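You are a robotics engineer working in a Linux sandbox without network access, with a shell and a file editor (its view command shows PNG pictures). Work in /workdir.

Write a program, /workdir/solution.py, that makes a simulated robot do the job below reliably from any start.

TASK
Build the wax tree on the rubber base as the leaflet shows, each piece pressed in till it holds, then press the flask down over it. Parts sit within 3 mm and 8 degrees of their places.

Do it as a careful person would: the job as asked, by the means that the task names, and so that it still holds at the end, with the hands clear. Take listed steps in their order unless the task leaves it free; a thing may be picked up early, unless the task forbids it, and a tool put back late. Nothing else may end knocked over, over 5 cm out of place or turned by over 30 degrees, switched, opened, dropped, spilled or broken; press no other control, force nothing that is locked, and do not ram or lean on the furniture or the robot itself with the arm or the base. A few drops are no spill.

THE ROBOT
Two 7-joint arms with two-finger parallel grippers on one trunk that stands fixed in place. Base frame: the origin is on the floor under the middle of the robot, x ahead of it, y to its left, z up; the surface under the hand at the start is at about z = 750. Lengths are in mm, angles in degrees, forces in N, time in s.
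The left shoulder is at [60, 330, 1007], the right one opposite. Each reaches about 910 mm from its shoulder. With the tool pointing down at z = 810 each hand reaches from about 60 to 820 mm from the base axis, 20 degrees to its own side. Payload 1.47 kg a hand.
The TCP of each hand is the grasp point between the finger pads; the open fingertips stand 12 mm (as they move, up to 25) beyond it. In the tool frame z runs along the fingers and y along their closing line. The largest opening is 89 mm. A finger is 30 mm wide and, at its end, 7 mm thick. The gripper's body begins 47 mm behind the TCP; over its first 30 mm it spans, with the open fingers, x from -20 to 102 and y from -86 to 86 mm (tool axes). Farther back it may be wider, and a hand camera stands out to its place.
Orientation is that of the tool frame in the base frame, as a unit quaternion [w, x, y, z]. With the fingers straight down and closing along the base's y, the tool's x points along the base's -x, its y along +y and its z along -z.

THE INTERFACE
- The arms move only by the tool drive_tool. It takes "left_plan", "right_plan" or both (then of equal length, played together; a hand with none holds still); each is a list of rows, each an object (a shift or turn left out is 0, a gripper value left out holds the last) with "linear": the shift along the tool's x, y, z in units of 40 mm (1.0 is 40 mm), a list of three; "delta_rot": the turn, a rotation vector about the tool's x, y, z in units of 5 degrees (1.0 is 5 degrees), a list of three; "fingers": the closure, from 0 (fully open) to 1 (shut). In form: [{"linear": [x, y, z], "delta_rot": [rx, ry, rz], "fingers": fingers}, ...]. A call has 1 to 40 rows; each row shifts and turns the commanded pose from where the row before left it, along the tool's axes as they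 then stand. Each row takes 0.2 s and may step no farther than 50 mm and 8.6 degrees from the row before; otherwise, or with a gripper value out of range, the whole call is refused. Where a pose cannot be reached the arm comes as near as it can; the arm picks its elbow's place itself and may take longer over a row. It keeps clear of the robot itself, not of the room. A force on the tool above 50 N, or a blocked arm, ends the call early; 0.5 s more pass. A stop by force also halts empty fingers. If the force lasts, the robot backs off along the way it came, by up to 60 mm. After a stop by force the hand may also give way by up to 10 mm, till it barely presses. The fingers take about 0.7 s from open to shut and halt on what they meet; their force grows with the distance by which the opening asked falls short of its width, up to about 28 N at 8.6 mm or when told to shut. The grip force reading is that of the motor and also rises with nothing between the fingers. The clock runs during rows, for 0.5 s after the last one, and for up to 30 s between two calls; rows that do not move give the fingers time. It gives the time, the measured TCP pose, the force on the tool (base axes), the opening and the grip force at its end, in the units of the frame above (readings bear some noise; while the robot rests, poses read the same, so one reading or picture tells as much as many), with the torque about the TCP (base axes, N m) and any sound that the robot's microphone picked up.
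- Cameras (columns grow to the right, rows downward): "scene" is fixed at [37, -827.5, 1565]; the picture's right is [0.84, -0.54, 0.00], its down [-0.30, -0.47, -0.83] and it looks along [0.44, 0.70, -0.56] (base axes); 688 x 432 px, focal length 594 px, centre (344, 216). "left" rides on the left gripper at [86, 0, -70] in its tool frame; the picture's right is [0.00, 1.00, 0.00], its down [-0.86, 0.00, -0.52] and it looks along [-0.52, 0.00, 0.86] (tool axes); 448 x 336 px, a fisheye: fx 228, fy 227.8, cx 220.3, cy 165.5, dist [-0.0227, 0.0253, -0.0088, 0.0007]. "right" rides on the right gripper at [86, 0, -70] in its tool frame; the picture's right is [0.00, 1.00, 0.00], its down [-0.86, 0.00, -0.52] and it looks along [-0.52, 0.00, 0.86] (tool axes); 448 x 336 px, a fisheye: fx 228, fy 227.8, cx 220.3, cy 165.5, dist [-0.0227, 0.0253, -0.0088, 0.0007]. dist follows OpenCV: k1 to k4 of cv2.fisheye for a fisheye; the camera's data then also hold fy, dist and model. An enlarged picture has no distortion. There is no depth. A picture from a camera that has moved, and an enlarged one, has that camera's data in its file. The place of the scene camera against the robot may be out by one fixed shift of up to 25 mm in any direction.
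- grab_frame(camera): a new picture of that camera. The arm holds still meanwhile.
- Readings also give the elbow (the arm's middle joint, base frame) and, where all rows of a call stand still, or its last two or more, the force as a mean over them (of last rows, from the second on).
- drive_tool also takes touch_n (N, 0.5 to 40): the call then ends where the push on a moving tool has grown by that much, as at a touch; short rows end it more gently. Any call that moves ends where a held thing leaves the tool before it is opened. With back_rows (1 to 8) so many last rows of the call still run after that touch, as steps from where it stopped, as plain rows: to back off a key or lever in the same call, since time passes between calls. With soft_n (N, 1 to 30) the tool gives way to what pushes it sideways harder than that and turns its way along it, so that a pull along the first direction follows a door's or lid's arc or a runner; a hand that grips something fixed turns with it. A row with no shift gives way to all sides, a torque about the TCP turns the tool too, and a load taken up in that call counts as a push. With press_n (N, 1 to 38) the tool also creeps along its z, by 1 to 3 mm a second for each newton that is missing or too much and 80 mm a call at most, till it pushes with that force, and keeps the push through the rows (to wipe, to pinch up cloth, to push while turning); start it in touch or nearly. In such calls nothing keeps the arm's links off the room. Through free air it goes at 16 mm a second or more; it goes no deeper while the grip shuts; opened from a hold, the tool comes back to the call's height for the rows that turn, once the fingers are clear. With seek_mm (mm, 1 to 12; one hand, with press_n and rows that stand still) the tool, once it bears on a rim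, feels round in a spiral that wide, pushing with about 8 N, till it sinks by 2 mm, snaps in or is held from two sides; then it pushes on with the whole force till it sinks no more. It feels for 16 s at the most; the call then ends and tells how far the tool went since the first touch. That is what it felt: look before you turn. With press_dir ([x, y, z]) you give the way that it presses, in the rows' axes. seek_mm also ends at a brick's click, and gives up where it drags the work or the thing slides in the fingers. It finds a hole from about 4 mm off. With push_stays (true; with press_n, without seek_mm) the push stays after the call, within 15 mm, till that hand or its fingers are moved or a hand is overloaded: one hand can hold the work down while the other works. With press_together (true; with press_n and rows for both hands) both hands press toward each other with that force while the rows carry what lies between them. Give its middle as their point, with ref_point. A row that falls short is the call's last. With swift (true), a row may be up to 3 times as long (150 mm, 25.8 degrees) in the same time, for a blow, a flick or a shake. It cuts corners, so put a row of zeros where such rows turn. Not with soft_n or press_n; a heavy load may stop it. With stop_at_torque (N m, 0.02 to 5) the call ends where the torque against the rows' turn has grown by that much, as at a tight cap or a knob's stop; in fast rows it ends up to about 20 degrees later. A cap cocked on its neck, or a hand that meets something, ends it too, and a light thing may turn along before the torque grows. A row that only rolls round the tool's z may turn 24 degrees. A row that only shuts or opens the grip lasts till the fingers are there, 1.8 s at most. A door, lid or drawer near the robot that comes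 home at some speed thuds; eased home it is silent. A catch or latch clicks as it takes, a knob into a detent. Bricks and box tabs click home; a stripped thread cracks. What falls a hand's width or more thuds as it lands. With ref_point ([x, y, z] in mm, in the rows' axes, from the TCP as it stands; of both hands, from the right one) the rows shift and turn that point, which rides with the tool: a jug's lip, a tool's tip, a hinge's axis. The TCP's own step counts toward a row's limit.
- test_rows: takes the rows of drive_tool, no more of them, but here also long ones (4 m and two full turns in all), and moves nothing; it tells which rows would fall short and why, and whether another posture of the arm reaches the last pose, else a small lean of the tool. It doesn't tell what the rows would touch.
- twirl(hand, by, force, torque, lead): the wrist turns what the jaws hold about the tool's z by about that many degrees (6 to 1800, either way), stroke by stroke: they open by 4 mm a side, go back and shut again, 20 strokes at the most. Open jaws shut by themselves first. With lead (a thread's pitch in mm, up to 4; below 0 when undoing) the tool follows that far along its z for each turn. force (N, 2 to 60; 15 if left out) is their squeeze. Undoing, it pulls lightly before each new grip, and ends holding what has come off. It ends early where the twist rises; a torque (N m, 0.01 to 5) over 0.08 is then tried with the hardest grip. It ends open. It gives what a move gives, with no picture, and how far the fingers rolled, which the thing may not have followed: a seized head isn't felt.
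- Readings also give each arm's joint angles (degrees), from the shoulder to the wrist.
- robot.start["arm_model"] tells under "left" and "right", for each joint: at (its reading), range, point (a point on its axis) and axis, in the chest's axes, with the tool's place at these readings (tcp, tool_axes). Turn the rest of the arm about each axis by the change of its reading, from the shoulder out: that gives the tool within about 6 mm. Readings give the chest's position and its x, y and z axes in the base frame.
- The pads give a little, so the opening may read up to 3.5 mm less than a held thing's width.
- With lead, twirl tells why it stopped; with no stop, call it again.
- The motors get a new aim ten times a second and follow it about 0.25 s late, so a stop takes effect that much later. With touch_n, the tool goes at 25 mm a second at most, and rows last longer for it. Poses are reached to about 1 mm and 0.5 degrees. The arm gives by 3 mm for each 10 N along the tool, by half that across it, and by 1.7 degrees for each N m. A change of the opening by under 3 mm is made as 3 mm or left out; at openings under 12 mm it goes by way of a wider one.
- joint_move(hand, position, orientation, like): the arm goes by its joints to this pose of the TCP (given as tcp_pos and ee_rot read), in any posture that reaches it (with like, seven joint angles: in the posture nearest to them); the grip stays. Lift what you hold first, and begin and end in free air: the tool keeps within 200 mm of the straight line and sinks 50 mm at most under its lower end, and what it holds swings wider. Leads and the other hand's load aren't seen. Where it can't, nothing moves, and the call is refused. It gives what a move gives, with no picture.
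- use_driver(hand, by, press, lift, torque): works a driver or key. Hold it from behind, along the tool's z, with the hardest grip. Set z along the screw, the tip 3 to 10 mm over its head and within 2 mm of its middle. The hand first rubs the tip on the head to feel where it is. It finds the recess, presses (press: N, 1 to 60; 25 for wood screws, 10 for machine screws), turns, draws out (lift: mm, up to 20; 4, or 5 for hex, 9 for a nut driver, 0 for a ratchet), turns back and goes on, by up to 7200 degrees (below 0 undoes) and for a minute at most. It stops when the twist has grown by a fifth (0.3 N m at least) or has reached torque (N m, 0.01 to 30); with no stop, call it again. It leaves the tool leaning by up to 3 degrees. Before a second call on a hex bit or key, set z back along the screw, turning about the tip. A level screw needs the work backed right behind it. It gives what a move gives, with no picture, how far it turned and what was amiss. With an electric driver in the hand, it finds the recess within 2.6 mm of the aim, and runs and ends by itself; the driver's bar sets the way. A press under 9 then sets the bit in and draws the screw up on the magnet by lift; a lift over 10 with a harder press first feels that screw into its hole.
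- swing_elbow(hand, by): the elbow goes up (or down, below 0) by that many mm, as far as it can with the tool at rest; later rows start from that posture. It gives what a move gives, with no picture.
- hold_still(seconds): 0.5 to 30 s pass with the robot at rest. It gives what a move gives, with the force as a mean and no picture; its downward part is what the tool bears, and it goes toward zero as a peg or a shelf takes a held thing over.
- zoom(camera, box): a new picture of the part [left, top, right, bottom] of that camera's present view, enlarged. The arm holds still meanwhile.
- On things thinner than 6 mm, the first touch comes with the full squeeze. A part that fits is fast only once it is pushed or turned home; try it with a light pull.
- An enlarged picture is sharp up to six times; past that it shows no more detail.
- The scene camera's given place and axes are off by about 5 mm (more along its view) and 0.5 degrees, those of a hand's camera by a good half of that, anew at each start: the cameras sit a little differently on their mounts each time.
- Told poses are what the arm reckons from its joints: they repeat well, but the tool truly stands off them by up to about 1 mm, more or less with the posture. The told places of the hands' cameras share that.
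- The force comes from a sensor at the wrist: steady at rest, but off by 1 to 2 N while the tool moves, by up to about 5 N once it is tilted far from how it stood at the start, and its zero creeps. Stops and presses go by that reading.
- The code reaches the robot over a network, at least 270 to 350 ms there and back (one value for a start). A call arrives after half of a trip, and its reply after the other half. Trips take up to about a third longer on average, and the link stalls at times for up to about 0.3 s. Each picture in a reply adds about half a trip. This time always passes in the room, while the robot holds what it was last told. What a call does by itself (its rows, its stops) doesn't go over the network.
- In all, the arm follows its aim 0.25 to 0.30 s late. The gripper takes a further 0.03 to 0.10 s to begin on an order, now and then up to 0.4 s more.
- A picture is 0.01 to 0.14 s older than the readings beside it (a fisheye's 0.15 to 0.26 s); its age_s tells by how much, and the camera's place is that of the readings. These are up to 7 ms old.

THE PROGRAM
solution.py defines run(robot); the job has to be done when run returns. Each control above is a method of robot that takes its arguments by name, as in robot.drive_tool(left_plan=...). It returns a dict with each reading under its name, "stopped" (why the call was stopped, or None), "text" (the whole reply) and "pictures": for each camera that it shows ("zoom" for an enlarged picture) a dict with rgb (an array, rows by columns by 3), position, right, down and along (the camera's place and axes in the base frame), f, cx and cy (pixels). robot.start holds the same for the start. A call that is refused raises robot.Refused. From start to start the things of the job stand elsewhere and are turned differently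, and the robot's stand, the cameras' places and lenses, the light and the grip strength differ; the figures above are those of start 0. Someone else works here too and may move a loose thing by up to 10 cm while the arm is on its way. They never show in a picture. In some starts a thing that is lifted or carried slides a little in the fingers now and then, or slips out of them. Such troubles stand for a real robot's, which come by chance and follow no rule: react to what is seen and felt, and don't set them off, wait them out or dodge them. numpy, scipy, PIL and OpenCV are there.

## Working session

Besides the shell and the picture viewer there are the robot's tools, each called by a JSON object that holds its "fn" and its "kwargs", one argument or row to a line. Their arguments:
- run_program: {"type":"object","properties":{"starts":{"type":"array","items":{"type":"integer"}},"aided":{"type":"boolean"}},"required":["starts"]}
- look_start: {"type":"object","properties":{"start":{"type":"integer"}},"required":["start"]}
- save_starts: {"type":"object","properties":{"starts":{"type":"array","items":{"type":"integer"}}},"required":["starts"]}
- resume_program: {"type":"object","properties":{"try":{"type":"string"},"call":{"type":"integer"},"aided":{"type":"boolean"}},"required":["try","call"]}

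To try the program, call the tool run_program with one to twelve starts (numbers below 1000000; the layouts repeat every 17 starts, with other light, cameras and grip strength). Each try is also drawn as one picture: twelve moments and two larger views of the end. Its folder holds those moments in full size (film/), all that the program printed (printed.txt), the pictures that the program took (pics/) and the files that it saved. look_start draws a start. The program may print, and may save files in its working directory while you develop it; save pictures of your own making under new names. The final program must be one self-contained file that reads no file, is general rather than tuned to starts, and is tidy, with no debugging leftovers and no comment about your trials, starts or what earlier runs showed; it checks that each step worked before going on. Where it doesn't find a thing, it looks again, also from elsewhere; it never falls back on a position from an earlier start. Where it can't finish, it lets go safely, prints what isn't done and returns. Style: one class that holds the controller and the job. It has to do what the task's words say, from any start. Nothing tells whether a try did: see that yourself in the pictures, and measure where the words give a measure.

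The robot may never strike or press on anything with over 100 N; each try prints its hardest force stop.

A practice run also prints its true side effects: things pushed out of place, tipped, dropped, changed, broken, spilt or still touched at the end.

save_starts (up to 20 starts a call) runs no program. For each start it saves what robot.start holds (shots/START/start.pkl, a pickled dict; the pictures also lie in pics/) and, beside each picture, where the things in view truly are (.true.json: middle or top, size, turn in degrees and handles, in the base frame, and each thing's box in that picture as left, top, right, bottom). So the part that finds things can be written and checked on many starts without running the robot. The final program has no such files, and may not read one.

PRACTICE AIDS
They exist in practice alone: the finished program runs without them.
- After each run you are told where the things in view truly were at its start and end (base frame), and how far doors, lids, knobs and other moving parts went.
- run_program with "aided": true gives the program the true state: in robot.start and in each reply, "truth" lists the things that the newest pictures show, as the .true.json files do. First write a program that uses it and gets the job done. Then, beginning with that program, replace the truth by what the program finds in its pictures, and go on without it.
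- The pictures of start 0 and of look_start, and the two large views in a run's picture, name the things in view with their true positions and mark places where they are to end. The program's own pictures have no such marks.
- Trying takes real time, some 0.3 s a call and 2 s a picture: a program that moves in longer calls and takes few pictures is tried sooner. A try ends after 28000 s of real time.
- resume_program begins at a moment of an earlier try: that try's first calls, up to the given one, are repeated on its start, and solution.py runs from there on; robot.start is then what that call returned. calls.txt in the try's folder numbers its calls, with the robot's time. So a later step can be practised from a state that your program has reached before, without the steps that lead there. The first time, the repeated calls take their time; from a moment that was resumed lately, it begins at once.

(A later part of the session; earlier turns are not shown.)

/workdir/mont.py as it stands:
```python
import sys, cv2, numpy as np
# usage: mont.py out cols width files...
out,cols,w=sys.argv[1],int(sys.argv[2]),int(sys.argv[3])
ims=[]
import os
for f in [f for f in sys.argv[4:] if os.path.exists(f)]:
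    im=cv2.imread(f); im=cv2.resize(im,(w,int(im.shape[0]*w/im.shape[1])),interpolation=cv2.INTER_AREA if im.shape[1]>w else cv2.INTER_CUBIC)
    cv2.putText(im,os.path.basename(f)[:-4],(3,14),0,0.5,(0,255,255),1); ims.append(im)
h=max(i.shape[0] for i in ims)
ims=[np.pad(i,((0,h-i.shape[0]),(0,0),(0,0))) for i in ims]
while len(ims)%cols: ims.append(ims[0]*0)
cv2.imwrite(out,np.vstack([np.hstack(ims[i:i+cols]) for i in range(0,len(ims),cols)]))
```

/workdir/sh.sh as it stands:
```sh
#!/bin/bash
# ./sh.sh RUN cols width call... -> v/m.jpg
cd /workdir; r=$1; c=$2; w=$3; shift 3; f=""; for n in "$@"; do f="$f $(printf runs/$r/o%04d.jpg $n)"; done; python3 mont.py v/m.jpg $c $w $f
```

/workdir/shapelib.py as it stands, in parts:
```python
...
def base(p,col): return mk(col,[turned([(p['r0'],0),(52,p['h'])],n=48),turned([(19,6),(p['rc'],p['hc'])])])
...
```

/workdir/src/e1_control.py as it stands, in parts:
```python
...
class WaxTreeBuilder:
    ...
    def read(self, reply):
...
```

View /workdir/v/m.jpg

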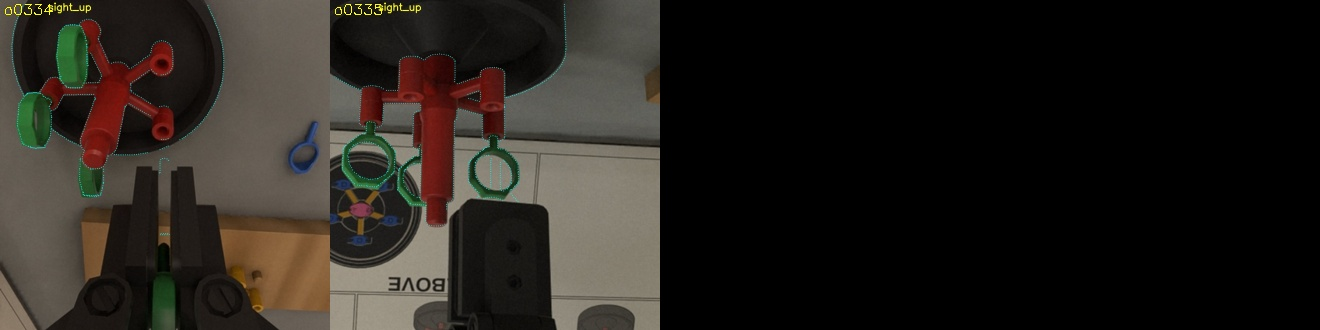

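```bash
cd /workdir && awk '$1>=323 && $1<=336' runs/051_start59/log2.txt | grep -v zoom | cut -c1-150 | head -40; awk -F'[][ ]' '$2>=540 && $2<=720' runs/051_start59/log.txt | cut -c1-190 | head -90
```

```text
323 drive_tool l [645.1, -28.6, 800.1] o12.7 F[0.2, -0.6, 0.0] M[0.11, 0.03, 0.01] E[ 291  176 1116] J[ 34  58  -2  55  -1  68 123] 
324 drive_tool l [645.0, -28.9, 800.5] o6.0 F[0.1, -0.5, 0.4] M[0.09, 0.06, 0.01] E[ 290  176 1116] J[ 34  58  -2  55  -1  69 123] 
325 drive_tool l [645.2, -28.5, 825.9] o6.0 F[0.3, -0.4, -0.2] M[0.08, 0.05, 0.01] E[ 287  178 1124] J[ 34  56  -3  54  -1  72 123] 
326 drive_tool l [530.2, 45.5, 1009.5] o6.0 F[0.3, -0.6, -0.1] M[0.11, 0.05, 0.0] E[ 170  254 1272] J[ 36  16  -4  88  -2  77 123] 
327 joint_move l [586.4, 136.7, 1010.3] o4.8 F[0.4, -0.7, -0.3] M[0.13, 0.07, 0.0] E[ 185  286 1273] J[ 18  16   1  88   0  74 -73] 
329 drive_tool l [651.0, 111.8, 938.4] o4.8 F[0.5, -0.5, -0.4] M[0.1, 0.08, 0.0] E[ 251  258 1222] J[ 20  33   0  75   0  70 -74] 
330 drive_tool l [651.9, 112.4, 867.5] o4.8 F[0.5, -0.6, -0.1] M[0.11, 0.08, 0.01] E[ 263  254 1210] J[ 20  36   0  82   0  61 -73] 
331 joint_move r [481.3, 65.4, 993.2] o88.8 F[0.0, 0.0, 0.5] M[0.01, 0.05, 0.01] E[ 106 -285 1297] J[  35    2   10  121  -40   29 -117] 
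332 drive_tool r [481.5, 66.5, 956.0] o88.8 F[0.0, 0.3, 0.7] M[-0.02, 0.09, 0.01] E[ 120 -275 1293] J[  35    5   10  123  -47   26 -110] 
333 drive_tool r [481.0, 66.5, 920.9] o88.8 F[0.2, 0.0, 0.3] M[0.02, 0.07, 0.02] E[ 135 -264 1288] J[  36    9    8  124  -55   22 -102] 
336 drive_tool l [652.0, 112.4, 892.8] o4.8 F[0.4, -0.5, -0.4] M[0.09, 0.09, 0.01] E[ 259  256 1216] J[ 20  35   0  80   0  64 -73] 
[547 1099] locate  signet [465.   60.5 753.6] tilt 84 s0.87 m1.00 (6s)
[547 1099] route  signet seat 14 grasps left room 3.5 6.0 ease 15 z[ 0.9  0.5 -0.1] take[ 34  20   0 125   0  34 -99] put[   8   45   41  106 -118   94  136] (31s)
[553 1122]   fit sight_thing | m1.00 n283 s283 -0.1 0.3 -1.1 -6.4 -8.3 1.2
[555 1125]   fit sight_thing | m1.00 n274 s274 0.3 0.4 -0.9 -0.7 -0.3 0.0
[557 1130]    touch row 9 
[557 1130]   lower True l [460.4  56.3 775.2] o27.6 F[ 0.8 -0.5  1. ] (1s)
[558 1131]  pick True l [460.5  56.1 775.4] o20.0 F[ 1.  -0.9  0.9] (12s)
[560 1134]   fit examine | m0.95 n251 s233 -0.8 -0.1 0.8 0.4 -0.0 0.2
[560 1134]  lift True l [460.7  56.5 800. ] o20.0 F[ 0.7 -0.8  0.3] (2s)
[566 1148]   watch None parked eye [-347.9 -654.6  211.9] (0s)
[567 1148]   fit sight_up | m0.71 n157 s90 -0.4 -0.0 0.0 -0.0 -0.0 -0.6 | m0.00 n61 s-30 -0.0 0.0 -0.0 0.0 -0.0 -0.0
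[567 1148]   GRIP !! lost m0.00 [0. 0. 0. 0. 0. 0.]
[567 1148]  insert !! False l [656.6  82.3 926.5] o8.8 F[ 0.1 -0.9  0.3] (10s)
[567 1148]  lift !! False l [656.6  82.3 926.5] o8.8 F[ 0.1 -0.9  0.3] (0s)
[567 1148] move !! False l [656.6  82.3 926.5] o8.8 F[ 0.1 -0.9  0.3] (24s)
[573 1172]    touch row 32
[573 1172]   lower True l [531.1  55.2 775.2] o8.8 F[ 0.9 -0.5  0.8] tip[-126.5  -21.9    1.3] (4s)
[575 1176]  set_down True l [530.4  55.6 805.4] o23.9 F[ 0.9 -0.7  0.3] (14s)
[575 1176] recover None l [530.4  55.6 805.4] o23.9 F[ 0.9 -0.7  0.3] (15s)
[575 1176] === part 9 signet
[580 1182] locate  signet [537.   60.5 758.3] tilt 68 s0.92 m1.00 (6s)
[580 1182] route  signet drag left [ 24.8 -31.4  -0. ] (1s)
[586 1202]   lower False l [521.   73.  790.5] o12.7 F[ 0.7 -0.5  0.6] (2s)
[588 1207]  drag True l [545.8  42.2 821. ] o12.7 F[ 0.8 -0.5  0.4] (8s)
[588 1207] move True l [545.8  42.2 821. ] o12.7 F[ 0.8 -0.5  0.4] (8s)
[588 1207] === part 9 signet
[593 1214] locate  signet [566.8 160.5 753.6] tilt 84 s0.86 m1.00 (7s)
[593 1214] route  signet seat 14 grasps left room 3.5 6.0 ease 15 z[ 0.9  0.5 -0.1] take[ 17  27   0 113   0  38  95] put[   7   45   41  106 -118   94  136] (27s)
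[599 1243]   fit sight_thing | m0.99 n286 s283 0.1 -1.5 -0.8 -4.0 -11.7 -0.7
[601 1246]   fit sight_thing | m1.00 n272 s272 -0.3 -0.5 -0.9 0.1 -0.7 -0.1
[603 1251]    touch row 6 
[603 1251]   lower True l [568.4 165.3 775.2] o27.6 F[ 0.9 -0.5  0.7] (1s)
[604 1252]  pick True l [568.5 165.2 775.5] o20.0 F[ 1.1 -0.6  1. ] (18s)
[606 1254]   fit examine | m0.85 n249 s192 -0.8 0.0 0.7 -1.8 -0.3 -0.2
[606 1254]  lift True l [568.3 165.3 800.1] o20.0 F[ 0.9 -0.6  0.4] (5s)
[610 1261]   fit tree_stays | m0.69 n183 s98 -1.7 0.3 -0.0 0.0 0.0 0.1
[612 1267]   watch None parked eye [-345.8 -654.8  211.9] (2s)
[613 1267]   fit sight_up | m0.80 n380 s266 1.0 -0.6 0.0 0.0 0.0 0.4 | m0.90 n140 s119 -0.7 0.1 0.8 -0.1 0.4 1.4
[615 1271]   fit sight_up | m0.81 n466 s331 0.3 0.5 0.1 0.0 0.1 0.0 | m0.88 n189 s154 -1.3 0.2 1.3 0.0 0.3 0.9
[617 1274]   fit sight_up | m0.76 n467 s300 -0.2 -0.4 0.0 0.0 0.0 -0.0 | m0.88 n208 s170 -1.2 0.1 1.1 -1.2 -0.5 0.7
[619 1280]   lower False l [658.   79.2 900.6] o20.0 F[ 0.1 -0.9  0.6] tip[ -0.1   0.5 124.1] (2s)
[620 1280]   fit sight_up | m0.78 n446 s302 0.0 0.1 -0.0 0.0 0.0 -0.0 | m0.90 n186 s159 -1.0 0.1 1.0 -0.6 -0.3 1.4
[620 1280]   sits True l [658.2  79.3 900.7] o20.0 F[ 0.1 -0.9  0.6] tip[ -0.1   0.7 124.5] (0s)
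[620 1280]  insert True l [658.2  79.3 900.7] o20.0 F[ 0.1 -0.9  0.6] (31s)
[623 1284]  fit sight_thing | m0.79 n456 s315 -0.0 -0.5 -0.1 0.0 0.0 -0.1 | m0.99 n166 s164 -0.2 -0.8 -0.4 2.5 -6.1 -3.9
[623 1284] move True l [636.5  58.8 903. ] o24.8 F[ 0.2 -0.6  0.3] (58s)
[623 1284] === part 9 signet
[623 1284]  still_seated True  (0s)
[623 1284] locate  signet [673.8  93.9 891.5] tilt 0 s0.00 m0.99 (0s)
[623 1284] route  signet home 9 grasps left room 2.5 1.9 ease 14 z[-0.  0. -1.] take[ 43  46 -39  64  28  77 124] put[ 20  49   0  56   0  74 -69] (0s)
[629 1294]   fit sight_thing | m0.86 n830 s660 1.4 -0.4 0.0 0.0 -0.1 -0.0 | m0.93 n108 s96 -0.2 0.2 -0.1 1.5 -5.1 -2.4
[631 1298]   fit sight_thing | m0.89 n737 s612 -0.3 -0.1 -0.0 0.0 -0.1 -0.0 | m0.85 n84 s64 -0.6 0.6 -0.1 0.1 -6.8 1.5
[632 1301]   touch row 5 
[633 1302]  pick !! False l [675.4  93.6 960.6] o14.8 F[ 1.  -0.6  0.5] (13s)
[633 1302] move !! False l [675.4  93.6 960.6] o14.8 F[ 1.  -0.6  0.5] (13s)
[633 1302] recover None l [675.4  93.6 960.6] o14.8 F[ 1.  -0.6  0.5] (0s)
[667 1358] survey None missing 0 wall 534 front 731 (84s)
[667 1358] === part 9 signet
[667 1358]  still_seated True  (0s)
[667 1358] locate  signet [674.8  93.4 891.6] tilt 0 s0.00 m0.85 (0s)
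[667 1358] route  signet home 9 grasps left room 2.5 2.0 ease 13 z[ 0.  0. -1.] take[ 43  47 -39  63  28  78 124] put[ 20  49   0  56   0  74 -69] (0s)
[673 1394]   fit sight_thing | m0.86 n818 s647 0.2 0.0 -0.0 0.0 -0.1 0.1 | m0.99 n102 s100 -0.1 0.2 -0.1 1.7 -6.6 -1.0
[675 1398]   fit sight_thing | m0.86 n745 s592 -0.2 0.0 -0.1 0.0 -0.1 -0.1 | m0.89 n97 s80 -0.5 0.5 -0.1 0.9 -6.8 0.3
[676 1400]   touch row 5 
[677 1402]  pick !! False l [675.4  92.8 960.9] o15.3 F[ 1.1 -0.5  0.6] (20s)
[677 1402] move !! False l [675.4  92.8 960.9] o15.3 F[ 1.1 -0.5  0.6] (20s)
[677 1402] recover None l [675.4  92.8 960.9] o15.3 F[ 1.1 -0.5  0.6] (0s)
[677 1402] === part 9 signet
[677 1402]  still_seated True  (0s)
[677 1402] locate  signet [674.8  93.5 891.5] tilt 0 s0.00 m0.89 (0s)
[677 1402] route  signet home 9 grasps left room 2.5 1.9 ease 15 z[ 0.  0. -1.] take[ 43  46 -39  65  28  77 123] put[ 19  48   0  57   0  73 110] (1s)
[682 1409]   fit sight_thing | m0.87 n812 s656 0.1 -0.1 -0.0 0.0 -0.1 0.0 | m0.99 n107 s106 -0.0 0.2 -0.0 3.6 -6.6 -0.5
[684 1412]   fit sight_thing | m0.88 n735 s600 -0.1 0.1 -0.1 0.0 -0.1 -0.0 | m0.93 n88 s79 -0.2 0.0 -0.1 1.9 -6.4 1.1
[685 1415]   touch row 5 
[686 1417]  pick !! False l [672.7  96.3 960.8] o15.3 F[ 1.3 -0.6  0.6] (9s)
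[686 1417] move !! False l [672.7  96.3 960.8] o15.3 F[ 1.3 -0.6  0.6] (9s)
[686 1417] recover None l [672.7  96.3 960.8] o15.3 F[ 1.3 -0.6  0.6] (0s)
[689 1424]  !! REFUSED joint_move it found no way there; nothing moved
[716 1466] survey None missing 0 wall 534 front 736 (75s)
[716 1466] === part 9 signet
[716 1466]  still_seated True  (0s)
[716 1466] locate  signet [674.8  93.5 891.5] tilt 0 s0.00 m0.93 (0s)
[716 1466] route  signet home 9 grasps left room 2.5 1.9 ease 13 z[ 0.  0. -1.] take[ 21  41   0  65   0  73 -42] put[ 20  49   0  56   0  74 -69] (0s)
[720 1495]   fit sight_thing | m0.85 n870 s680 -1.8 0.7 0.1 -0.0 0.1 0.1 | m0.94 n123 s112 -0.3 -0.1 -0.0 -0.8 -0.5 0.4
```

```bash
cd /workdir && cat > /tmp/st.py <<'EOF'
import glob,re,numpy as np
rows=[]
for f in sorted(glob.glob('runs/046_*/log.txt')+glob.glob('runs/051_*/log.txt')):
    L=open(f,errors='ignore').read().split('\n')
    for i,l in enumerate(L):
        if ' still_seated True' in l and 'flask' not in L[i+1]:
            kind=L[i+1].split()[3]
            blk=[]
            for m in L[i+2:i+14]:
                blk.append(m)
                if ' pick ' in m: break
            fits=[m for m in blk if 'fit sight_thing' in m]
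            ok='pick True' in blk[-1]
            def last(m):
                p=m.split('|')[-1].split(); return [float(x) for x in p[3:9]]
            if len(fits)>=2:
                a,b=last(fits[0]),last(fits[1])
                rows.append((f[5:16],L[i].split(']')[0],kind,ok,a[3:5],b[3:5]))
print(len(rows), sum(not r[3] for r in rows))
for k in ('signet','dome','stem','band'):
    x=np.array([[np.hypot(*r[4]),np.hypot(*r[5])] for r in rows if r[2]==k])
    if len(x): print(k,len(x),np.percentile(x,[50,75,90,97],axis=0).round(1).T)
for r in rows:
    if not r[3] or np.hypot(*r[5])>5: print(r)
EOF
python3 /tmp/st.py; awk -F'[][ ]' '$2>=100 && $2<=200' runs/051_start62/log.txt | grep -v ' fit '| cut -c1-210 | head -50
```

```text
154 3
signet 108 [[0.6 0.9 1.3 4.6]
 [0.6 0.8 1.2 5.8]]
dome 20 [[1.1 1.3 1.6 1.8]
 [0.5 1.  1.2 1.4]]
stem 21 [[2.1 2.6 2.9 3.2]
 [0.6 0.9 1.3 1.6]]
band 4 [[1.7 2.1 2.3 2.3]
 [1.2 1.6 2.1 2.4]]
('046_start42', '[481 938', 'signet', True, [4.2, -0.9], [5.5, -0.3])
('051_start56', '[452 847', 'signet', True, [4.5, -1.5], [5.7, -1.3])
('051_start59', '[623 1284', 'signet', False, [1.5, -5.1], [0.1, -6.8])
('051_start59', '[667 1358', 'signet', False, [1.7, -6.6], [0.9, -6.8])
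('051_start59', '[677 1402', 'signet', False, [3.6, -6.6], [1.9, -6.4])
[106 221] survey None missing 1 wall 634 front 611 (450s)
[106 221] === part 0 base
[110 257] locate  base [563.  229.5 762. ] tilt 0 s0.92 m0.92 (12s)
[110 257] === part 1 stem
[115 268] locate  stem [314.9 459.6 756.3] tilt 90 s0.88 m0.97 (9s)
[115 268] route  stem table None grasps left room 3.5 6.0 ease 4 z[ 0.4  0.1 -0.9] take[  7 -10 -24 164 125  -1  46] put[ 31  51  42  89 -66  61 -68] (1s)
[125 292]    touch row 7 
[125 292]   lower True l [307.7 457.9 779.3] o19.2 F[0.2 0.  0. ] (1s)
[126 293]  pick True l [307.7 457.9 779.3] o12.7 F[ 0.1  0.  -0.3] (11s)
[128 295]  lift True l [307.3 457.9 803.7] o12.7 F[ 0.   0.  -0.3] (3s)
[129 298]   !! REFUSED joint_move it found no way there; nothing moved
[129 298]   !! REFUSED joint_move it found no way there; nothing moved
[130 301]   !! REFUSED joint_move it found no way there; nothing moved
[130 301]   !! REFUSED joint_move it found no way there; nothing moved
[130 301]  set_down !! False l [ 540.5  374.3 1228. ] o13.3 F[ 0.4  0.3 -0.3] (5s)
[130 301] move !! False l [ 540.5  374.3 1228. ] o13.3 F[ 0.4  0.3 -0.3] (19s)
[130 301]   !! REFUSED joint_move it found no way there; nothing moved
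[130 301]   !! REFUSED joint_move it found no way there; nothing moved
[130 301]   !! REFUSED joint_move it found no way there; nothing moved
[134 312]   !! stopped joint_move stopped (left hand): the held thing left the tool; the commanded pose is now the measured one
[134 312]   heard: thud, thud  [('heard', 'thud, thud')]
[134 312]  set_down !! False l [ 384.3 -178.8 1026.3] o0.0 F[-2.6 -2.3 -1.8] (7s)
[139 329]    touch row 31
[139 329]   lower True l [ 408.3 -201.5  778.5] o0.0 F[ 0.4 -0.1  0.1] tip[-128.4 -426.3    5.9] (3s)
[141 333]  set_down True l [ 396.1 -203.9  805.6] o16.8 F[ 0.4  0.  -0.4] (9s)
[141 333] recover None l [ 396.1 -203.9  805.6] o16.8 F[ 0.4  0.  -0.4] (17s)
[141 333] === part 1 stem
[147 344] locate  stem [ 383.5 -123.5  756.3] tilt 89 s0.88 m1.00 (7s)
[147 344] route  stem seat 1 grasps left room 3.5 2.9 ease 23 z[-0.   0.8 -0.5] take[ 59  60   0  55  -9  94 -17] put[ 64  55 -41  90 -15  74 126] (2s)
[155 363]  pick !! False l [ 390.3 -157.5  818.9] o20.0 F[ 0.1  0.  -0.2] (9s)
[155 363] move !! False l [ 390.3 -157.5  818.9] o20.0 F[ 0.1  0.  -0.2] (9s)
[155 363] recover None l [ 390.3 -157.5  818.9] o20.0 F[ 0.1  0.  -0.2] (0s)
```

```bash
cd /workdir && awk '$1>=111 && $1<=141' runs/051_start62/log2.txt | grep -v zoom | grep -v guess | cut -c1-150; cat src/d_arm.py
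```

```text
111 drive_tool l [529.9, 248.0, 983.7] o88.8 F[0.1, 0.2, -0.3] M[-0.03, -0.01, -0.02] E[  31  332 1302] J[  6 -15   1 141  25  27 -42] 
112 joint_move l [433.5, 301.2, 980.4] o88.8 F[0.1, -0.1, -0.3] M[0.03, 0.02, 0.0] E[  -3  332 1297] J[  3 -22   1 137   0  60  42] 
113 joint_move l [330.3, 424.2, 983.2] o88.8 F[0.1, -0.1, -0.3] M[0.04, 0.03, 0.01] E[ -20  326 1293] J[ -1 -26   2 141 -25  82 128] 
114 drive_tool l [330.1, 423.8, 966.2] o88.8 F[0.2, -0.2, -0.2] M[0.06, 0.04, 0.01] E[ -16  325 1295] J[ -1 -24   2 142 -25  80 129] 
116 drive_tool l [330.2, 423.4, 983.4] o88.8 F[0.0, 0.0, -0.1] M[0.03, 0.02, 0.0] E[ -20  324 1294] J[ -1 -25   3 140 -24  83 128] 
117 joint_move l [291.7, 455.4, 982.2] o88.8 F[0.1, 0.2, -0.3] M[0.0, -0.01, 0.0] E[ -88  464 1227] J[ 33 -50 -35 146 141 -58  29] 
118 drive_tool l [291.8, 455.5, 982.4] o19.2 F[0.3, 0.2, -0.2] M[-0.02, 0.03, -0.01] E[ -88  464 1227] J[ 33 -50 -35 145 141 -58  29] 
119 drive_tool l [291.5, 454.6, 901.5] o19.2 F[0.3, 0.2, -0.2] M[-0.01, 0.03, 0.0] E[ -78  452 1241] J[ 30 -45 -40 156 135 -43  32] 
120 drive_tool l [292.4, 455.7, 820.5] o19.2 F[0.2, 0.0, -0.2] M[0.02, 0.03, 0.02] E[ -27  404 1281] J[ 23 -29 -39 166 125 -19  43] 
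122 drive_tool l [303.0, 456.7, 792.2] o19.2 F[0.1, 0.0, -0.4] M[0.01, 0.0, 0.02] E[  26  372 1300] J[ 18 -17 -35 165 123  -7  46] 
124 drive_tool l [307.8, 457.6, 781.7] o19.2 F[0.2, 0.0, -0.4] M[0.01, 0.01, 0.01] E[  51  358 1303] J[ 11 -11 -29 164 127  -3  44] 
125 drive_tool l [307.7, 457.9, 779.3] o19.2 F[0.2, 0.0, 0.0] M[0.04, 0.0, 0.01] E[  54  356 1302] J[ 10 -10 -28 164 128  -2  43] 
126 drive_tool l [307.7, 457.9, 779.3] o12.7 F[0.1, 0.0, -0.3] M[0.01, 0.0, 0.01] E[  54  356 1302] J[ 10 -10 -28 164 128  -2  43] 
127 drive_tool l [307.2, 457.9, 803.9] o12.7 F[0.0, 0.0, -0.3] M[0.02, -0.01, 0.01] E[  12  390 1295] J[ 25 -21 -41 164 122 -13  48] 
129 drive_tool l [307.7, 457.8, 994.5] o12.7 F[0.1, 0.1, -0.3] M[0.01, 0.01, 0.0] E[ -70  476 1231] J[ 38 -48 -37 142 140 -60  31] 
130 joint_move l [540.5, 374.3, 1228.0] o13.3 F[0.4, 0.3, -0.3] M[0.0, -0.01, -0.03] E[ -16  402 1285] J[ 34 -30 -16 129  96 -26   0] 
131 joint_move l [578.7, 244.4, 1281.4] o12.7 F[0.4, 0.1, -0.3] M[0.01, -0.01, -0.01] E[   4  372 1296] J[ 31 -23  -7 125  76 -13  -7] 
132 joint_move l [577.7, 96.0, 1284.3] o12.7 F[0.3, 0.0, -0.4] M[-0.02, -0.03, -0.01] E[  32  352 1302] J[ 34 -16  -2 120  61  -2 -21] 
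133 joint_move l [487.4, -123.3, 1177.4] o12.7 F[0.4, -0.1, -0.3] M[0.0, 0.04, -0.03] E[  80  302 1302] J[ 34  -3  11 110  26  22 -42] 
134 joint_move l [384.3, -178.8, 1026.3] o0.0 F[-2.6, -2.3, -1.8] M[0.23, -0.27, 0.03] E[ 179  228 1258] J[ 30  23  32  82  -7  71 -72] 
135 drive_tool l [376.6, -164.3, 1028.5] o0.0 F[0.1, 0.0, -0.3] M[-0.01, 0.02, 0.01] E[ 166  239 1270] J[ 28  18  32  87  -5  69 -72] 
136 joint_move l [391.0, -161.7, 994.1] o0.0 F[0.2, 0.1, 0.1] M[-0.01, 0.06, 0.0] E[ 175  226 1261] J[ 28  23  43  92 -41  71 -85] 
137 drive_tool l [408.9, -201.3, 899.0] o0.0 F[0.2, 0.2, -0.2] M[-0.02, 0.03, 0.0] E[ 211  184 1217] J[ 35  36  38  88 -50  65 -79] 
138 drive_tool l [409.2, -201.5, 804.5] o0.0 F[0.2, 0.1, -0.3] M[0.0, 0.02, 0.0] E[ 229  162 1185] J[ 37  44  33  90 -57  57 -72] 
139 drive_tool l [408.3, -201.5, 778.5] o0.0 F[0.4, -0.1, 0.1] M[0.03, 0.03, 0.02] E[ 232  155 1175] J[ 38  46  31  90 -59  56 -70] 
140 drive_tool l [408.3, -202.4, 779.4] o16.8 F[0.5, -1.1, 1.4] M[0.02, 0.04, 0.03] E[ 232  155 1175] J[ 38  46  32  90 -59  56 -70] 
141 drive_tool l [396.1, -203.9, 805.6] o16.8 F[0.4, 0.0, -0.4] M[0.01, 0.04, 0.01] E[ 224  161 1188] J[ 38  43  33  91 -57  58 -71] 
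# ---------------------------------------------------------------- gripper and arm

FULL_OPENING = 88.8
# The fingers go to smaller openings than this by way of a wider one.
LEAST_OPENING = 12.5
# Shut fingers that are farther apart than this have something between them.
EMPTY = 1.8
FINGER_HALF_WIDTH = 16.0
FINGER_THICKNESS = 6.5
ELBOW_ROOM = 135.0
CAMERA = frame(np.c_[Y, unit([-0.8558, 0, -0.5174]), unit([-0.5174, 0, 0.8558])], (86.2, 0, -70))
HAND_BALLS = np.array([(0, 0, -260, 65), (0, 0, -190, 65), (0, 0, -120, 65), (88, 0, -85, 42),
                       (0, 45, -45, 40), (0, -45, -45, 40), (0, 40, 0, 25), (0, -40, 0, 25)])


def fingertip(opening):
    """How far the fingertips stand beyond the TCP; they swing on 55 mm links."""
    return np.sqrt(55 ** 2 - (opening / 2 - 8.93) ** 2) - 30.04


def finger_shape(opening):
    """The two fingers' ends as a hand camera sees them."""
    tip, pieces = fingertip(opening), []
    for half, corner, short, inner, outer in ((15, 4, 0.7, 0.25, 1), (17.2, 4, 1.2, 1, 6.4), (9.4, 9.4, 7.2, 6.4, 13.4)):
        rim = [(half - corner + corner * np.cos(a), tip - short - corner + corner * np.sin(a))
               for a in np.linspace(0, np.pi / 2, 5)] + [(half, tip - 36)]
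        slab = np.array([(side * x, opening / 2 + y, z) for side in (1, -1) for x, z in rim for y in (inner, outer)])
        pieces += [slab, slab * [1, -1, 1]]
    return solid('black', pieces, skin=np.zeros((0, 3)))


def gripper_boxes(opening):
    """Boxes (low, high) round the +y half of the hand, the finger first; the bulky ones have room to spare."""
    tip, gap = fingertip(opening), opening / 2
    return np.array([
        [(-FINGER_HALF_WIDTH, gap, tip - 48), (FINGER_HALF_WIDTH, gap + FINGER_THICKNESS, tip)],
        [(-6, gap, tip - 48), (6, gap + 13.4, tip - 6.5)],
        [(-9.5, gap, tip - 48), (9.5, gap + 13.4, tip - 10)],
        [(-20, gap, -55), (20, gap + 24, tip - 34)],
        [(-14, 0, -85), (14, gap + 52, -18)],
        [(-28, 0, -100), (30, 56, -42)],
        [(-66, 0, -135), (0, 26, -66)],
        [(-46, 0, -160), (46, 54, -80)],
        [(62, 0, -112), (116, 26, -52)],
        [(0, 0, -160), (95, 14, -90)],
        [(-58, 0, -305), (58, 58, -145)]], float)


def hand_screens(tool, opening, count=None):
    """The first so many of the hand's boxes, from the fingers back, as screens that hide what lies behind them."""
    boxes = gripper_boxes(opening)[:count]
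    boxes[4, 0, 1], boxes[5, 1] = opening / 2, (20, 90, -47)
    boxes += np.array([[-0.7], [0.7]])
    return [(tool, np.minimum(*box * side), np.maximum(*box * side)) for box in boxes for side in ([1, 1, 1], [1, -1, 1])]


def clearance(tools, opening, points, most=15.0):
    """For each tool pose the least distance from the hand to the points; below zero where they meet."""
    boxes = gripper_boxes(opening)
    middles, halves = np.float32(boxes.mean(axis=1)), np.float32(boxes[:, 1] - boxes[:, 0]) / 2
    points = np.float32(points)
    least = np.full(len(tools), most)
    for index, tool in enumerate(np.float32(tools)):
        local = (points - tool[:3, 3]) @ tool[:3, :3]
        local[:, 1] = np.abs(local[:, 1])
        near = (local[:, 2] < 25 + most) & (local[:, 1] < opening / 2 + 60 + most) & (np.abs(local[:, 0] - 25) < 91 + most)
        if near.any():
            beyond = np.abs(local[near, None] - middles) - halves
            distance = np.linalg.norm(np.maximum(beyond, 0), axis=2) + np.minimum(beyond.max(axis=2), 0)
            least[index] = min(most, distance.min())
    return least


def hand_corners(tools, opening, first=0):
    """The corners of the hand's boxes, from the given box on, for each tool pose."""
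    corners = np.vstack([box_corners((low[0], -high[1], low[2]), high) for low, high in gripper_boxes(opening)[first:]])
    return corners @ tools[:, :3, :3].transpose(0, 2, 1) + tools[:, None, :3, 3]


def grip_pose(spot, closing, pointing, opening, depth, across=0.0):
    """The tool pose that has the spot between the pads: so deep behind the tips, so far off their middle."""
    pointing = unit(pointing - closing * (pointing @ closing))
    side = np.cross(closing, pointing)
    return frame(np.c_[side, closing, pointing], spot - across * side - (fingertip(opening) - depth) * pointing)


def gaze_pose(eye, azimuth, elevation):
    """The tool pose that puts the hand's camera at a place, upright and looking down by the elevation."""
    return shift(eye) @ turn(Z, azimuth) @ turn(Y, elevation) @ frame(np.c_[-Y, -Z, X]) @ inverse(CAMERA)


def rows_through(poses, step):
    """The rows of a plan that leads along straight lines from the first pose through the others, so many mm at a time."""
    rows = []
    for pose, target in zip(poses, poses[1:]):
        change = difference(pose, target)
        count = int(max(np.linalg.norm(change[:3]) / step, np.linalg.norm(change[3:]) / 7)) + 1
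        for done in range(count):
            along, about = (change / count).reshape(2, 3) @ nudged(pose, change * done / count)[:3, :3]
            rows.append({'linear': (along / 40).tolist(), 'delta_rot': (about / 5).tolist()})
    return rows


def read_arm(start, side):
    model = start['arm_model'][side]
    chest = frame(np.array(start['chest axes']).T, start['chest position'])
    axes = np.array(model['axis']) @ chest[:3, :3].T
    limits = np.array(model['range']) + [20, -20]
    limits[1], limits[3] = (-100, 100), (28, 172)
    return Record(zero=np.array(model['at']), limits=limits, points=apply(chest, model['point']),
                  axes=axes / np.linalg.norm(axes, axis=1)[:, None],
                  tool=chest @ frame(Rotation.from_matrix(np.array(model['tool_axes']).T).as_matrix(), model['tcp']))


def arm_chain(arm, joints):
    """For rows of joint angles: a point on each joint's axis, the axes, and the tool's pose."""
    count = len(joints)
    rotation, origin = np.tile(np.eye(3), (count, 1, 1)), np.zeros((count, 3))
    points, axes = np.zeros((2, count, 7, 3))
    for k, angle in enumerate(np.radians(joints - arm.zero).T):
        points[:, k], axes[:, k] = rotation @ arm.points[k] + origin, rotation @ arm.axes[k]
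        cross = np.cross(np.eye(3), arm.axes[k])
        rotation = rotation @ (np.eye(3) + np.sin(angle)[:, None, None] * cross
                               + (1 - np.cos(angle))[:, None, None] * (cross @ cross))
        origin = points[:, k] - rotation @ arm.points[k]
    tools = np.tile(np.eye(4), (count, 1, 1))
    tools[:, :3, :3], tools[:, :3, 3] = rotation @ arm.tool[:3, :3], rotation @ arm.tool[:3, 3] + origin
    return points, axes, tools


def arm_balls(arm, joints):
    """For rows of joint angles the middles of balls that enclose the arm and its hand, and their radii."""
    points, _, tools = arm_chain(arm, joints)
    links = [np.linspace(points[:, start], points[:, end], 5, axis=1) for start, end in ((1, 3), (3, 4))]
    hand = HAND_BALLS[:, :3] @ tools[:, :3, :3].transpose(0, 2, 1) + tools[:, None, :3, 3]
    return np.concatenate([*links, hand], axis=1), np.r_[[75] * 10, HAND_BALLS[:, 3]]


def solve_arm(arm, tools, seeds, rounds=30):
    """Joint angles near the seeds for each tool pose, and whether they reach it.  The last joint may overrun."""
    joints = np.array(seeds, float)
    freedom = np.array([1, 1, 0.3, 1, 1, 1])
    for _ in range(rounds):
        points, axes, now = arm_chain(arm, joints)
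        miss = np.c_[tools[:, :3, 3] - now[:, :3, 3], 250 * (tools[:, :3, 2] - now[:, :3, 2])]
        slope = np.concatenate([np.cross(axes, now[:, None, :3, 3] - points),
                                250 * np.cross(axes, now[:, None, :3, 2])], axis=2)[:, :6] * freedom[:, None]
        step = np.linalg.solve(slope @ slope.transpose(0, 2, 1) + 100 * np.eye(6), slope @ miss[..., None])[..., 0]
        step = np.degrees(step) * freedom
        joints[:, :6] += step * np.minimum(1, 20 / (np.abs(step).max(axis=1, keepdims=True) + 1e-9))
        joints[:, :6] = np.clip(joints[:, :6], *arm.limits[:6].T)
    _, axes, now = arm_chain(arm, joints)
    have, want = now[:, :3, 0], tools[:, :3, 0]
    joints[:, 6] += np.degrees(np.arctan2(np.sum(np.cross(have, want) * axes[:, 6], axis=1), np.sum(have * want, axis=1)))
    return joints, np.linalg.norm(miss, axis=1) < 2


def ease(arm, joints, wall):
    """How comfortable postures are: about the degrees left to the nearest limit, less near the table, the wall or a shoulder."""
    points = arm_chain(arm, joints)[0]
    margin = np.minimum(joints - arm.limits[:, 0], arm.limits[:, 1] - joints).min(axis=1)
    elbow, wrist = points[:, 3], points[:, 5]
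    own, other = (np.linalg.norm(wrist[:, :2] - arm.points[0, :2] * [1, side], axis=1) for side in (1, -1))
    room = np.min([elbow[:, 2] - 1050, wrist[:, 2] - TABLE - 95, wall - ELBOW_ROOM - elbow[:, 1], wall - 95 - wrist[:, 1],
                   own - 150, other - 280], axis=0)
    return np.minimum(np.minimum(margin, room / 2), 25) - 0.02 * (np.abs(joints[:, 2]) + np.abs(joints[:, 4]))


def postures(arm, tools, wall):
    """The most comfortable elbow-up posture for each tool pose, and its ease (far below zero if out of reach)."""
    toward = tools[:, :3, 3] - 200 * tools[:, :3, 2] - arm.points[0]
    bearing = np.sign(arm.axes[0, 2]) * np.degrees(np.arctan2(toward[:, 1], toward[:, 0]))
    starts = np.array([(-0.6 * swivel, 10, swivel, 110, roll, 40, 0) for swivel in (-45, 0, 45) for roll in (-70, 0, 70)])
    seeds = starts + bearing[:, None, None] * np.eye(7)[0]
    joints, reached = solve_arm(arm, np.repeat(tools, len(starts), axis=0), seeds.reshape(-1, 7))
    joints[:, 6] = wrapped(joints[:, 6])
    comfort = np.where(reached, ease(arm, joints, wall), -1000).reshape(len(tools), -1)
    return joints.reshape(len(tools), -1, 7)[np.arange(len(tools)), comfort.argmax(axis=1)], comfort.max(axis=1)
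```

```bash
cd /workdir && for f in runs/046_*/log.txt runs/051_*/log.txt; do echo -n "$(echo $f | cut -c6-16):$(grep -a -c REFUSED $f) "; done; echo; awk -F'[][ ]' '$2>=735 && $2<=900' runs/051_start62/log.txt | cut -c1-190 | head -60
```

```text
046_start40:1 046_start42:2 046_start43:1 046_start44:0 046_start45:1 046_start46:1 046_start47:1 046_start48:1 046_start49:1 046_start50:2 051_start51:9 051_start52:0 051_start53:1 051_start54:3 051_start55:0 051_start56:1 051_start57:1 051_start58:3 051_start59:3 051_start60:0 051_start61:0 051_start62:7 
[737 1498] locate  signet [452.6 230.3 753.9] tilt 83 s0.87 m1.00 (7s)
[737 1498] route  signet seat 10 grasps left room 3.5 4.0 ease 16 z[ 0.2 -1.  -0.1] take[ 13   9   0 143   0  27 126] put[ -22   35    1  113   78   87 -136] (18s)
[743 1515]   fit sight_thing | m0.99 n292 s286 -0.6 0.1 -0.9 -1.9 -0.4 0.1
[745 1519]   fit sight_thing | m1.00 n275 s274 0.0 -0.5 -0.8 -0.2 -0.3 0.0
[747 1523]    touch row 7 
[747 1523]   lower True l [450.6 236.4 775.2] o27.2 F[-0.1 -0.9  0.1] (1s)
[748 1525]  pick True l [450.4 236.4 775.5] o20.0 F[-0.3 -0.6 -0.1] (11s)
[750 1527]   fit examine | m0.87 n248 s198 -0.9 0.3 0.8 -0.3 0.3 0.4
[750 1527]  lift True l [450.5 236.4 800.9] o20.0 F[ 0.  -0.6 -0.6] (4s)
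[754 1538]   fit tree_stays | m0.37 n185 s11 0.3 2.2 -0.0 0.0 -0.0 -0.8
[754 1538]  insert !! False l [ 576.1  267.1 1028.7] o20.0 F[-0.2 -0.8 -0.1] (9s)
[756 1541]   fit examine | m0.77 n249 s164 -0.7 0.2 0.8 0.9 0.9 0.5
[756 1541]  lift True l [ 575.2  267.7 1053.7] o20.0 F[-0.1 -0.9 -0.2] (4s)
[762 1552]  search_tree True  (21s)
[767 1565]   fit tree_stays | m0.30 n191 s-8 0.9 0.1 -0.0 0.0 -0.0 -1.9
[767 1565]  insert !! False l [ 575.1  266.3 1028.6] o20.0 F[ 0.  -0.7 -0.1] (4s)
[769 1568]   fit examine | m0.78 n249 s168 -0.7 0.2 0.8 0.6 1.3 0.6
[769 1568]  lift True l [ 574.9  266.4 1052.9] o20.0 F[-0.1 -0.7 -0.2] (5s)
[775 1579]  search_tree True  (19s)
[780 1592]   fit tree_stays | m0.35 n181 s6 1.7 1.3 -0.0 0.0 -0.0 0.6
[780 1592]  insert !! False l [ 575.4  266.2 1028. ] o20.0 F[-0.2 -0.7 -0.3] (3s)
[782 1596]   fit examine | m0.74 n246 s148 -0.7 0.3 0.8 0.2 1.4 0.7
[782 1596]  lift True l [ 575.   266.1 1052.8] o20.0 F[-0.2 -1.  -0.4] (4s)
[788 1606]  search_tree True  (13s)
[793 1620]   fit tree_stays | m0.35 n187 s6 1.6 1.1 -0.0 0.0 -0.0 0.6
[793 1620]  insert !! False l [ 575.   266.  1027.5] o20.0 F[ 0.2 -0.8 -0.2] (4s)
[795 1623]   fit examine | m0.74 n246 s152 -0.7 0.2 0.8 0.3 1.6 0.8
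[795 1623]  lift True l [ 574.8  266.2 1052.4] o20.0 F[-0.3 -0.6 -0.2] (4s)
[795 1623] move !! False l [ 574.8  266.2 1052.4] o20.0 F[-0.3 -0.6 -0.2] (119s)
[800 1638]   fit examine | m0.77 n252 s166 -1.0 0.2 0.6 -0.2 1.0 0.1
[802 1645]    touch row 12
[802 1645]   lower True l [433.3 185.9 775.8] o20.4 F[-0.2 -1.  -0.3] tip[-129.5  -74.7    2.4] (2s)
[804 1648]  set_down True l [433.2 186.7 806.1] o24.1 F[ 0.  -0.7 -0.6] (17s)
[804 1648] recover None l [433.2 186.7 806.1] o24.1 F[ 0.  -0.7 -0.6] (18s)
[804 1648] === part 10 signet
[809 1655] locate  signet [435.9 178.9 753.8] tilt 83 s0.83 m0.99 (6s)
[809 1655] route  signet seat 10 grasps left room 3.5 4.0 ease 16 z[ 0.2 -1.  -0.1] take[ 66  12 -43 142  17  29 122] put[ -22   35    1  113   78   87 -137] (23s)
[815 1672]   fit sight_thing | m0.99 n289 s284 -0.6 0.1 -0.9 0.4 -12.2 -1.4
[817 1676]   fit sight_thing | m1.00 n280 s280 0.4 -0.6 -0.9 0.5 -0.6 -0.0
[819 1680]    touch row 5 
[819 1680]   lower True l [434.  185.4 775.2] o27.6 F[-0.1 -0.6 -0.1] (1s)
[820 1682]  pick True l [434.1 185.3 775.4] o20.0 F[-0.6 -1.1  0.4] (13s)
[822 1684]   fit examine | m0.90 n261 s222 -0.7 0.3 1.2 -0.1 0.1 0.8
[822 1684]  lift True l [434.4 185.3 800.2] o20.0 F[ 0.  -1.  -0.5] (5s)
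[829 1700]  search_tree True  (17s)
[834 1714]   fit tree_stays | m0.66 n285 s138 -1.2 -1.7 0.0 -0.0 0.0 0.0
[839 1728]   watch None watching eye [-157.3 -157.6   93.9] (5s)
[841 1728]   fit sight_up | m0.71 n1277 s935 0.8 0.4 -0.1 -0.0 0.0 -0.6 | m0.86 n203 s168 0.5 0.1 0.2 1.2 0.7 -1.6
[844 1733]   fit sight_up | m0.71 n1666 s1075 0.3 -0.2 -0.0 -0.0 0.1 0.2 | m0.80 n291 s220 -0.0 -0.1 0.1 -0.9 -0.2 0.1
[847 1738]   fit sight_up | m0.72 n1799 s1158 0.2 0.2 0.0 -0.0 0.1 -0.1 | m0.75 n311 s215 -0.0 -0.1 -0.0 0.3 -0.4 2.0
[850 1744]   fit sight_up | m0.72 n1798 s1162 -0.2 0.0 -0.0 -0.0 0.1 0.0 | m0.79 n313 s232 0.0 -0.1 -0.0 -0.3 -0.1 -0.1
[852 1753]   lower False l [570.8 272.3 868.3] o20.0 F[ 0.  -0.6 -0.5] tip[ 8.5 25.2 92.9] (2s)
[854 1753]   fit sight_up | m0.73 n2068 s1231 0.1 -0.5 -0.0 0.1 0.1 0.1 | m0.77 n271 s188 -0.2 0.2 0.1 0.4 -0.4 1.0
[854 1753]   sits True l [570.9 272.3 868.2] o20.0 F[ 0.  -0.6 -0.5] tip[ 8.5 26.  92.7] (0s)
[854 1753]  insert True l [570.9 272.3 868.2] o20.0 F[ 0.  -0.6 -0.5] (65s)
[857 1758]  fit sight_thing | m0.79 n643 s439 -0.0 0.3 -0.2 0.0 0.0 0.4 | m1.00 n166 s166 -0.1 0.8 -0.2 0.2 0.5 -3.8
[857 1758] move True l [557.8 298.7 870.7] o24.8 F[ 0.2 -1.  -0.4] (110s)
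[857 1758] === part 10 signet
[857 1758]  still_seated True  (0s)
[857 1758] locate  signet [578.8 253.4 859.7] tilt 0 s0.00 m1.00 (0s)
```

```bash
cd /workdir && cat > /tmp/st.py <<'EOF'
import glob,re,numpy as np
n=0
for f in sorted(glob.glob('runs/0[2-5]*/log.txt')):
    L=open(f,errors='ignore').read().split('\n')
    if not any('=== part 0' in l for l in L): continue
    n+=1; part=None; base=None
    for i,l in enumerate(L):
        if '=== part' in l: part=l.split('=== part')[1]
        if 'locate  base' in l: base=re.search(r'base \[([^\]]*)\]',l).group(1)
        if 'left the tool' in l and 'flask' not in part or ('left the tool' in l and 'press' not in L[i-1]):
            nxt=next((m for m in L[i+1:i+6] if re.search(r' [lr] \[',m)),'')
            pos=re.search(r' [lr] \[([^\]]*)\]',nxt)
            d=''
            if pos and base:
                p=np.array(pos.group(1).split(),float); b=np.array(base.split(),float); d='dist %.0f z %.0f'%(np.hypot(*(p-b)[:2]),p[2])
            print(f[5:16],part,l.split(']')[0],'joint' if 'joint' in l else 'drive',d,'thud' if 'thud' in L[i+1] else '')
print(n)
EOF
python3 /tmp/st.py; ./sh.sh 051_start62 3 420 754 767 834
```

```text
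024_start5/  11 signet [594 1069 drive dist 386 z 783 
025_start17  8 yellow tier [656 1261 drive dist 183 z 977 thud
025_start19  7 band [615 1180 drive dist 399 z 795 
028_start19  15 flask [809 1550 drive dist 9 z 918 
028_start19  15 flask [810 1551 drive dist 9 z 920 
028_start19  15 flask [830 1592 drive dist 8 z 918 
028_start20  14 dome [950 1866 joint dist 121 z 981 
029_start24  2 red tier [144 272 drive dist 232 z 1012 thud
029_start26  13 signet [693 1338 joint dist 260 z 980 thud
029_start27  9 signet [677 1324 drive dist 74 z 1006 thud
038_start11  1 flask [116 261 drive dist 1 z 925 
038_start8/  1 flask [121 258 drive dist 5 z 926 
038_start8/  1 flask [222 451 drive dist 1 z 924 
040_start10  1 flask [170 363 drive dist 125 z 931 
040_start41  1 flask [147 304 drive dist 43 z 1066 
045_start2/  1 flask [122 274 drive dist 4 z 889 
046_start40  14 dome [805 1622 drive dist 91 z 914 
046_start43  1 stem [91 196 drive dist 22 z 911 thud
046_start45  1 stem [78 170 joint dist 163 z 1010 thud
049_start0/  0 base [143 313 drive dist 362 z 778 
049_start0/  0 base [195 425 drive dist 181 z 899 thud
051_start51  2 red tier [116 237 joint dist 109 z 1017 thud
051_start59  15 flask [1159 2403 drive dist 133 z 1099 
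051_start62  1 stem [134 312 joint dist 446 z 1026 thud
051_start62  12 signet [963 1980 drive dist 332 z 991 thud
051_start62  13 signet [1101 2276 drive dist 480 z 849 
89
```

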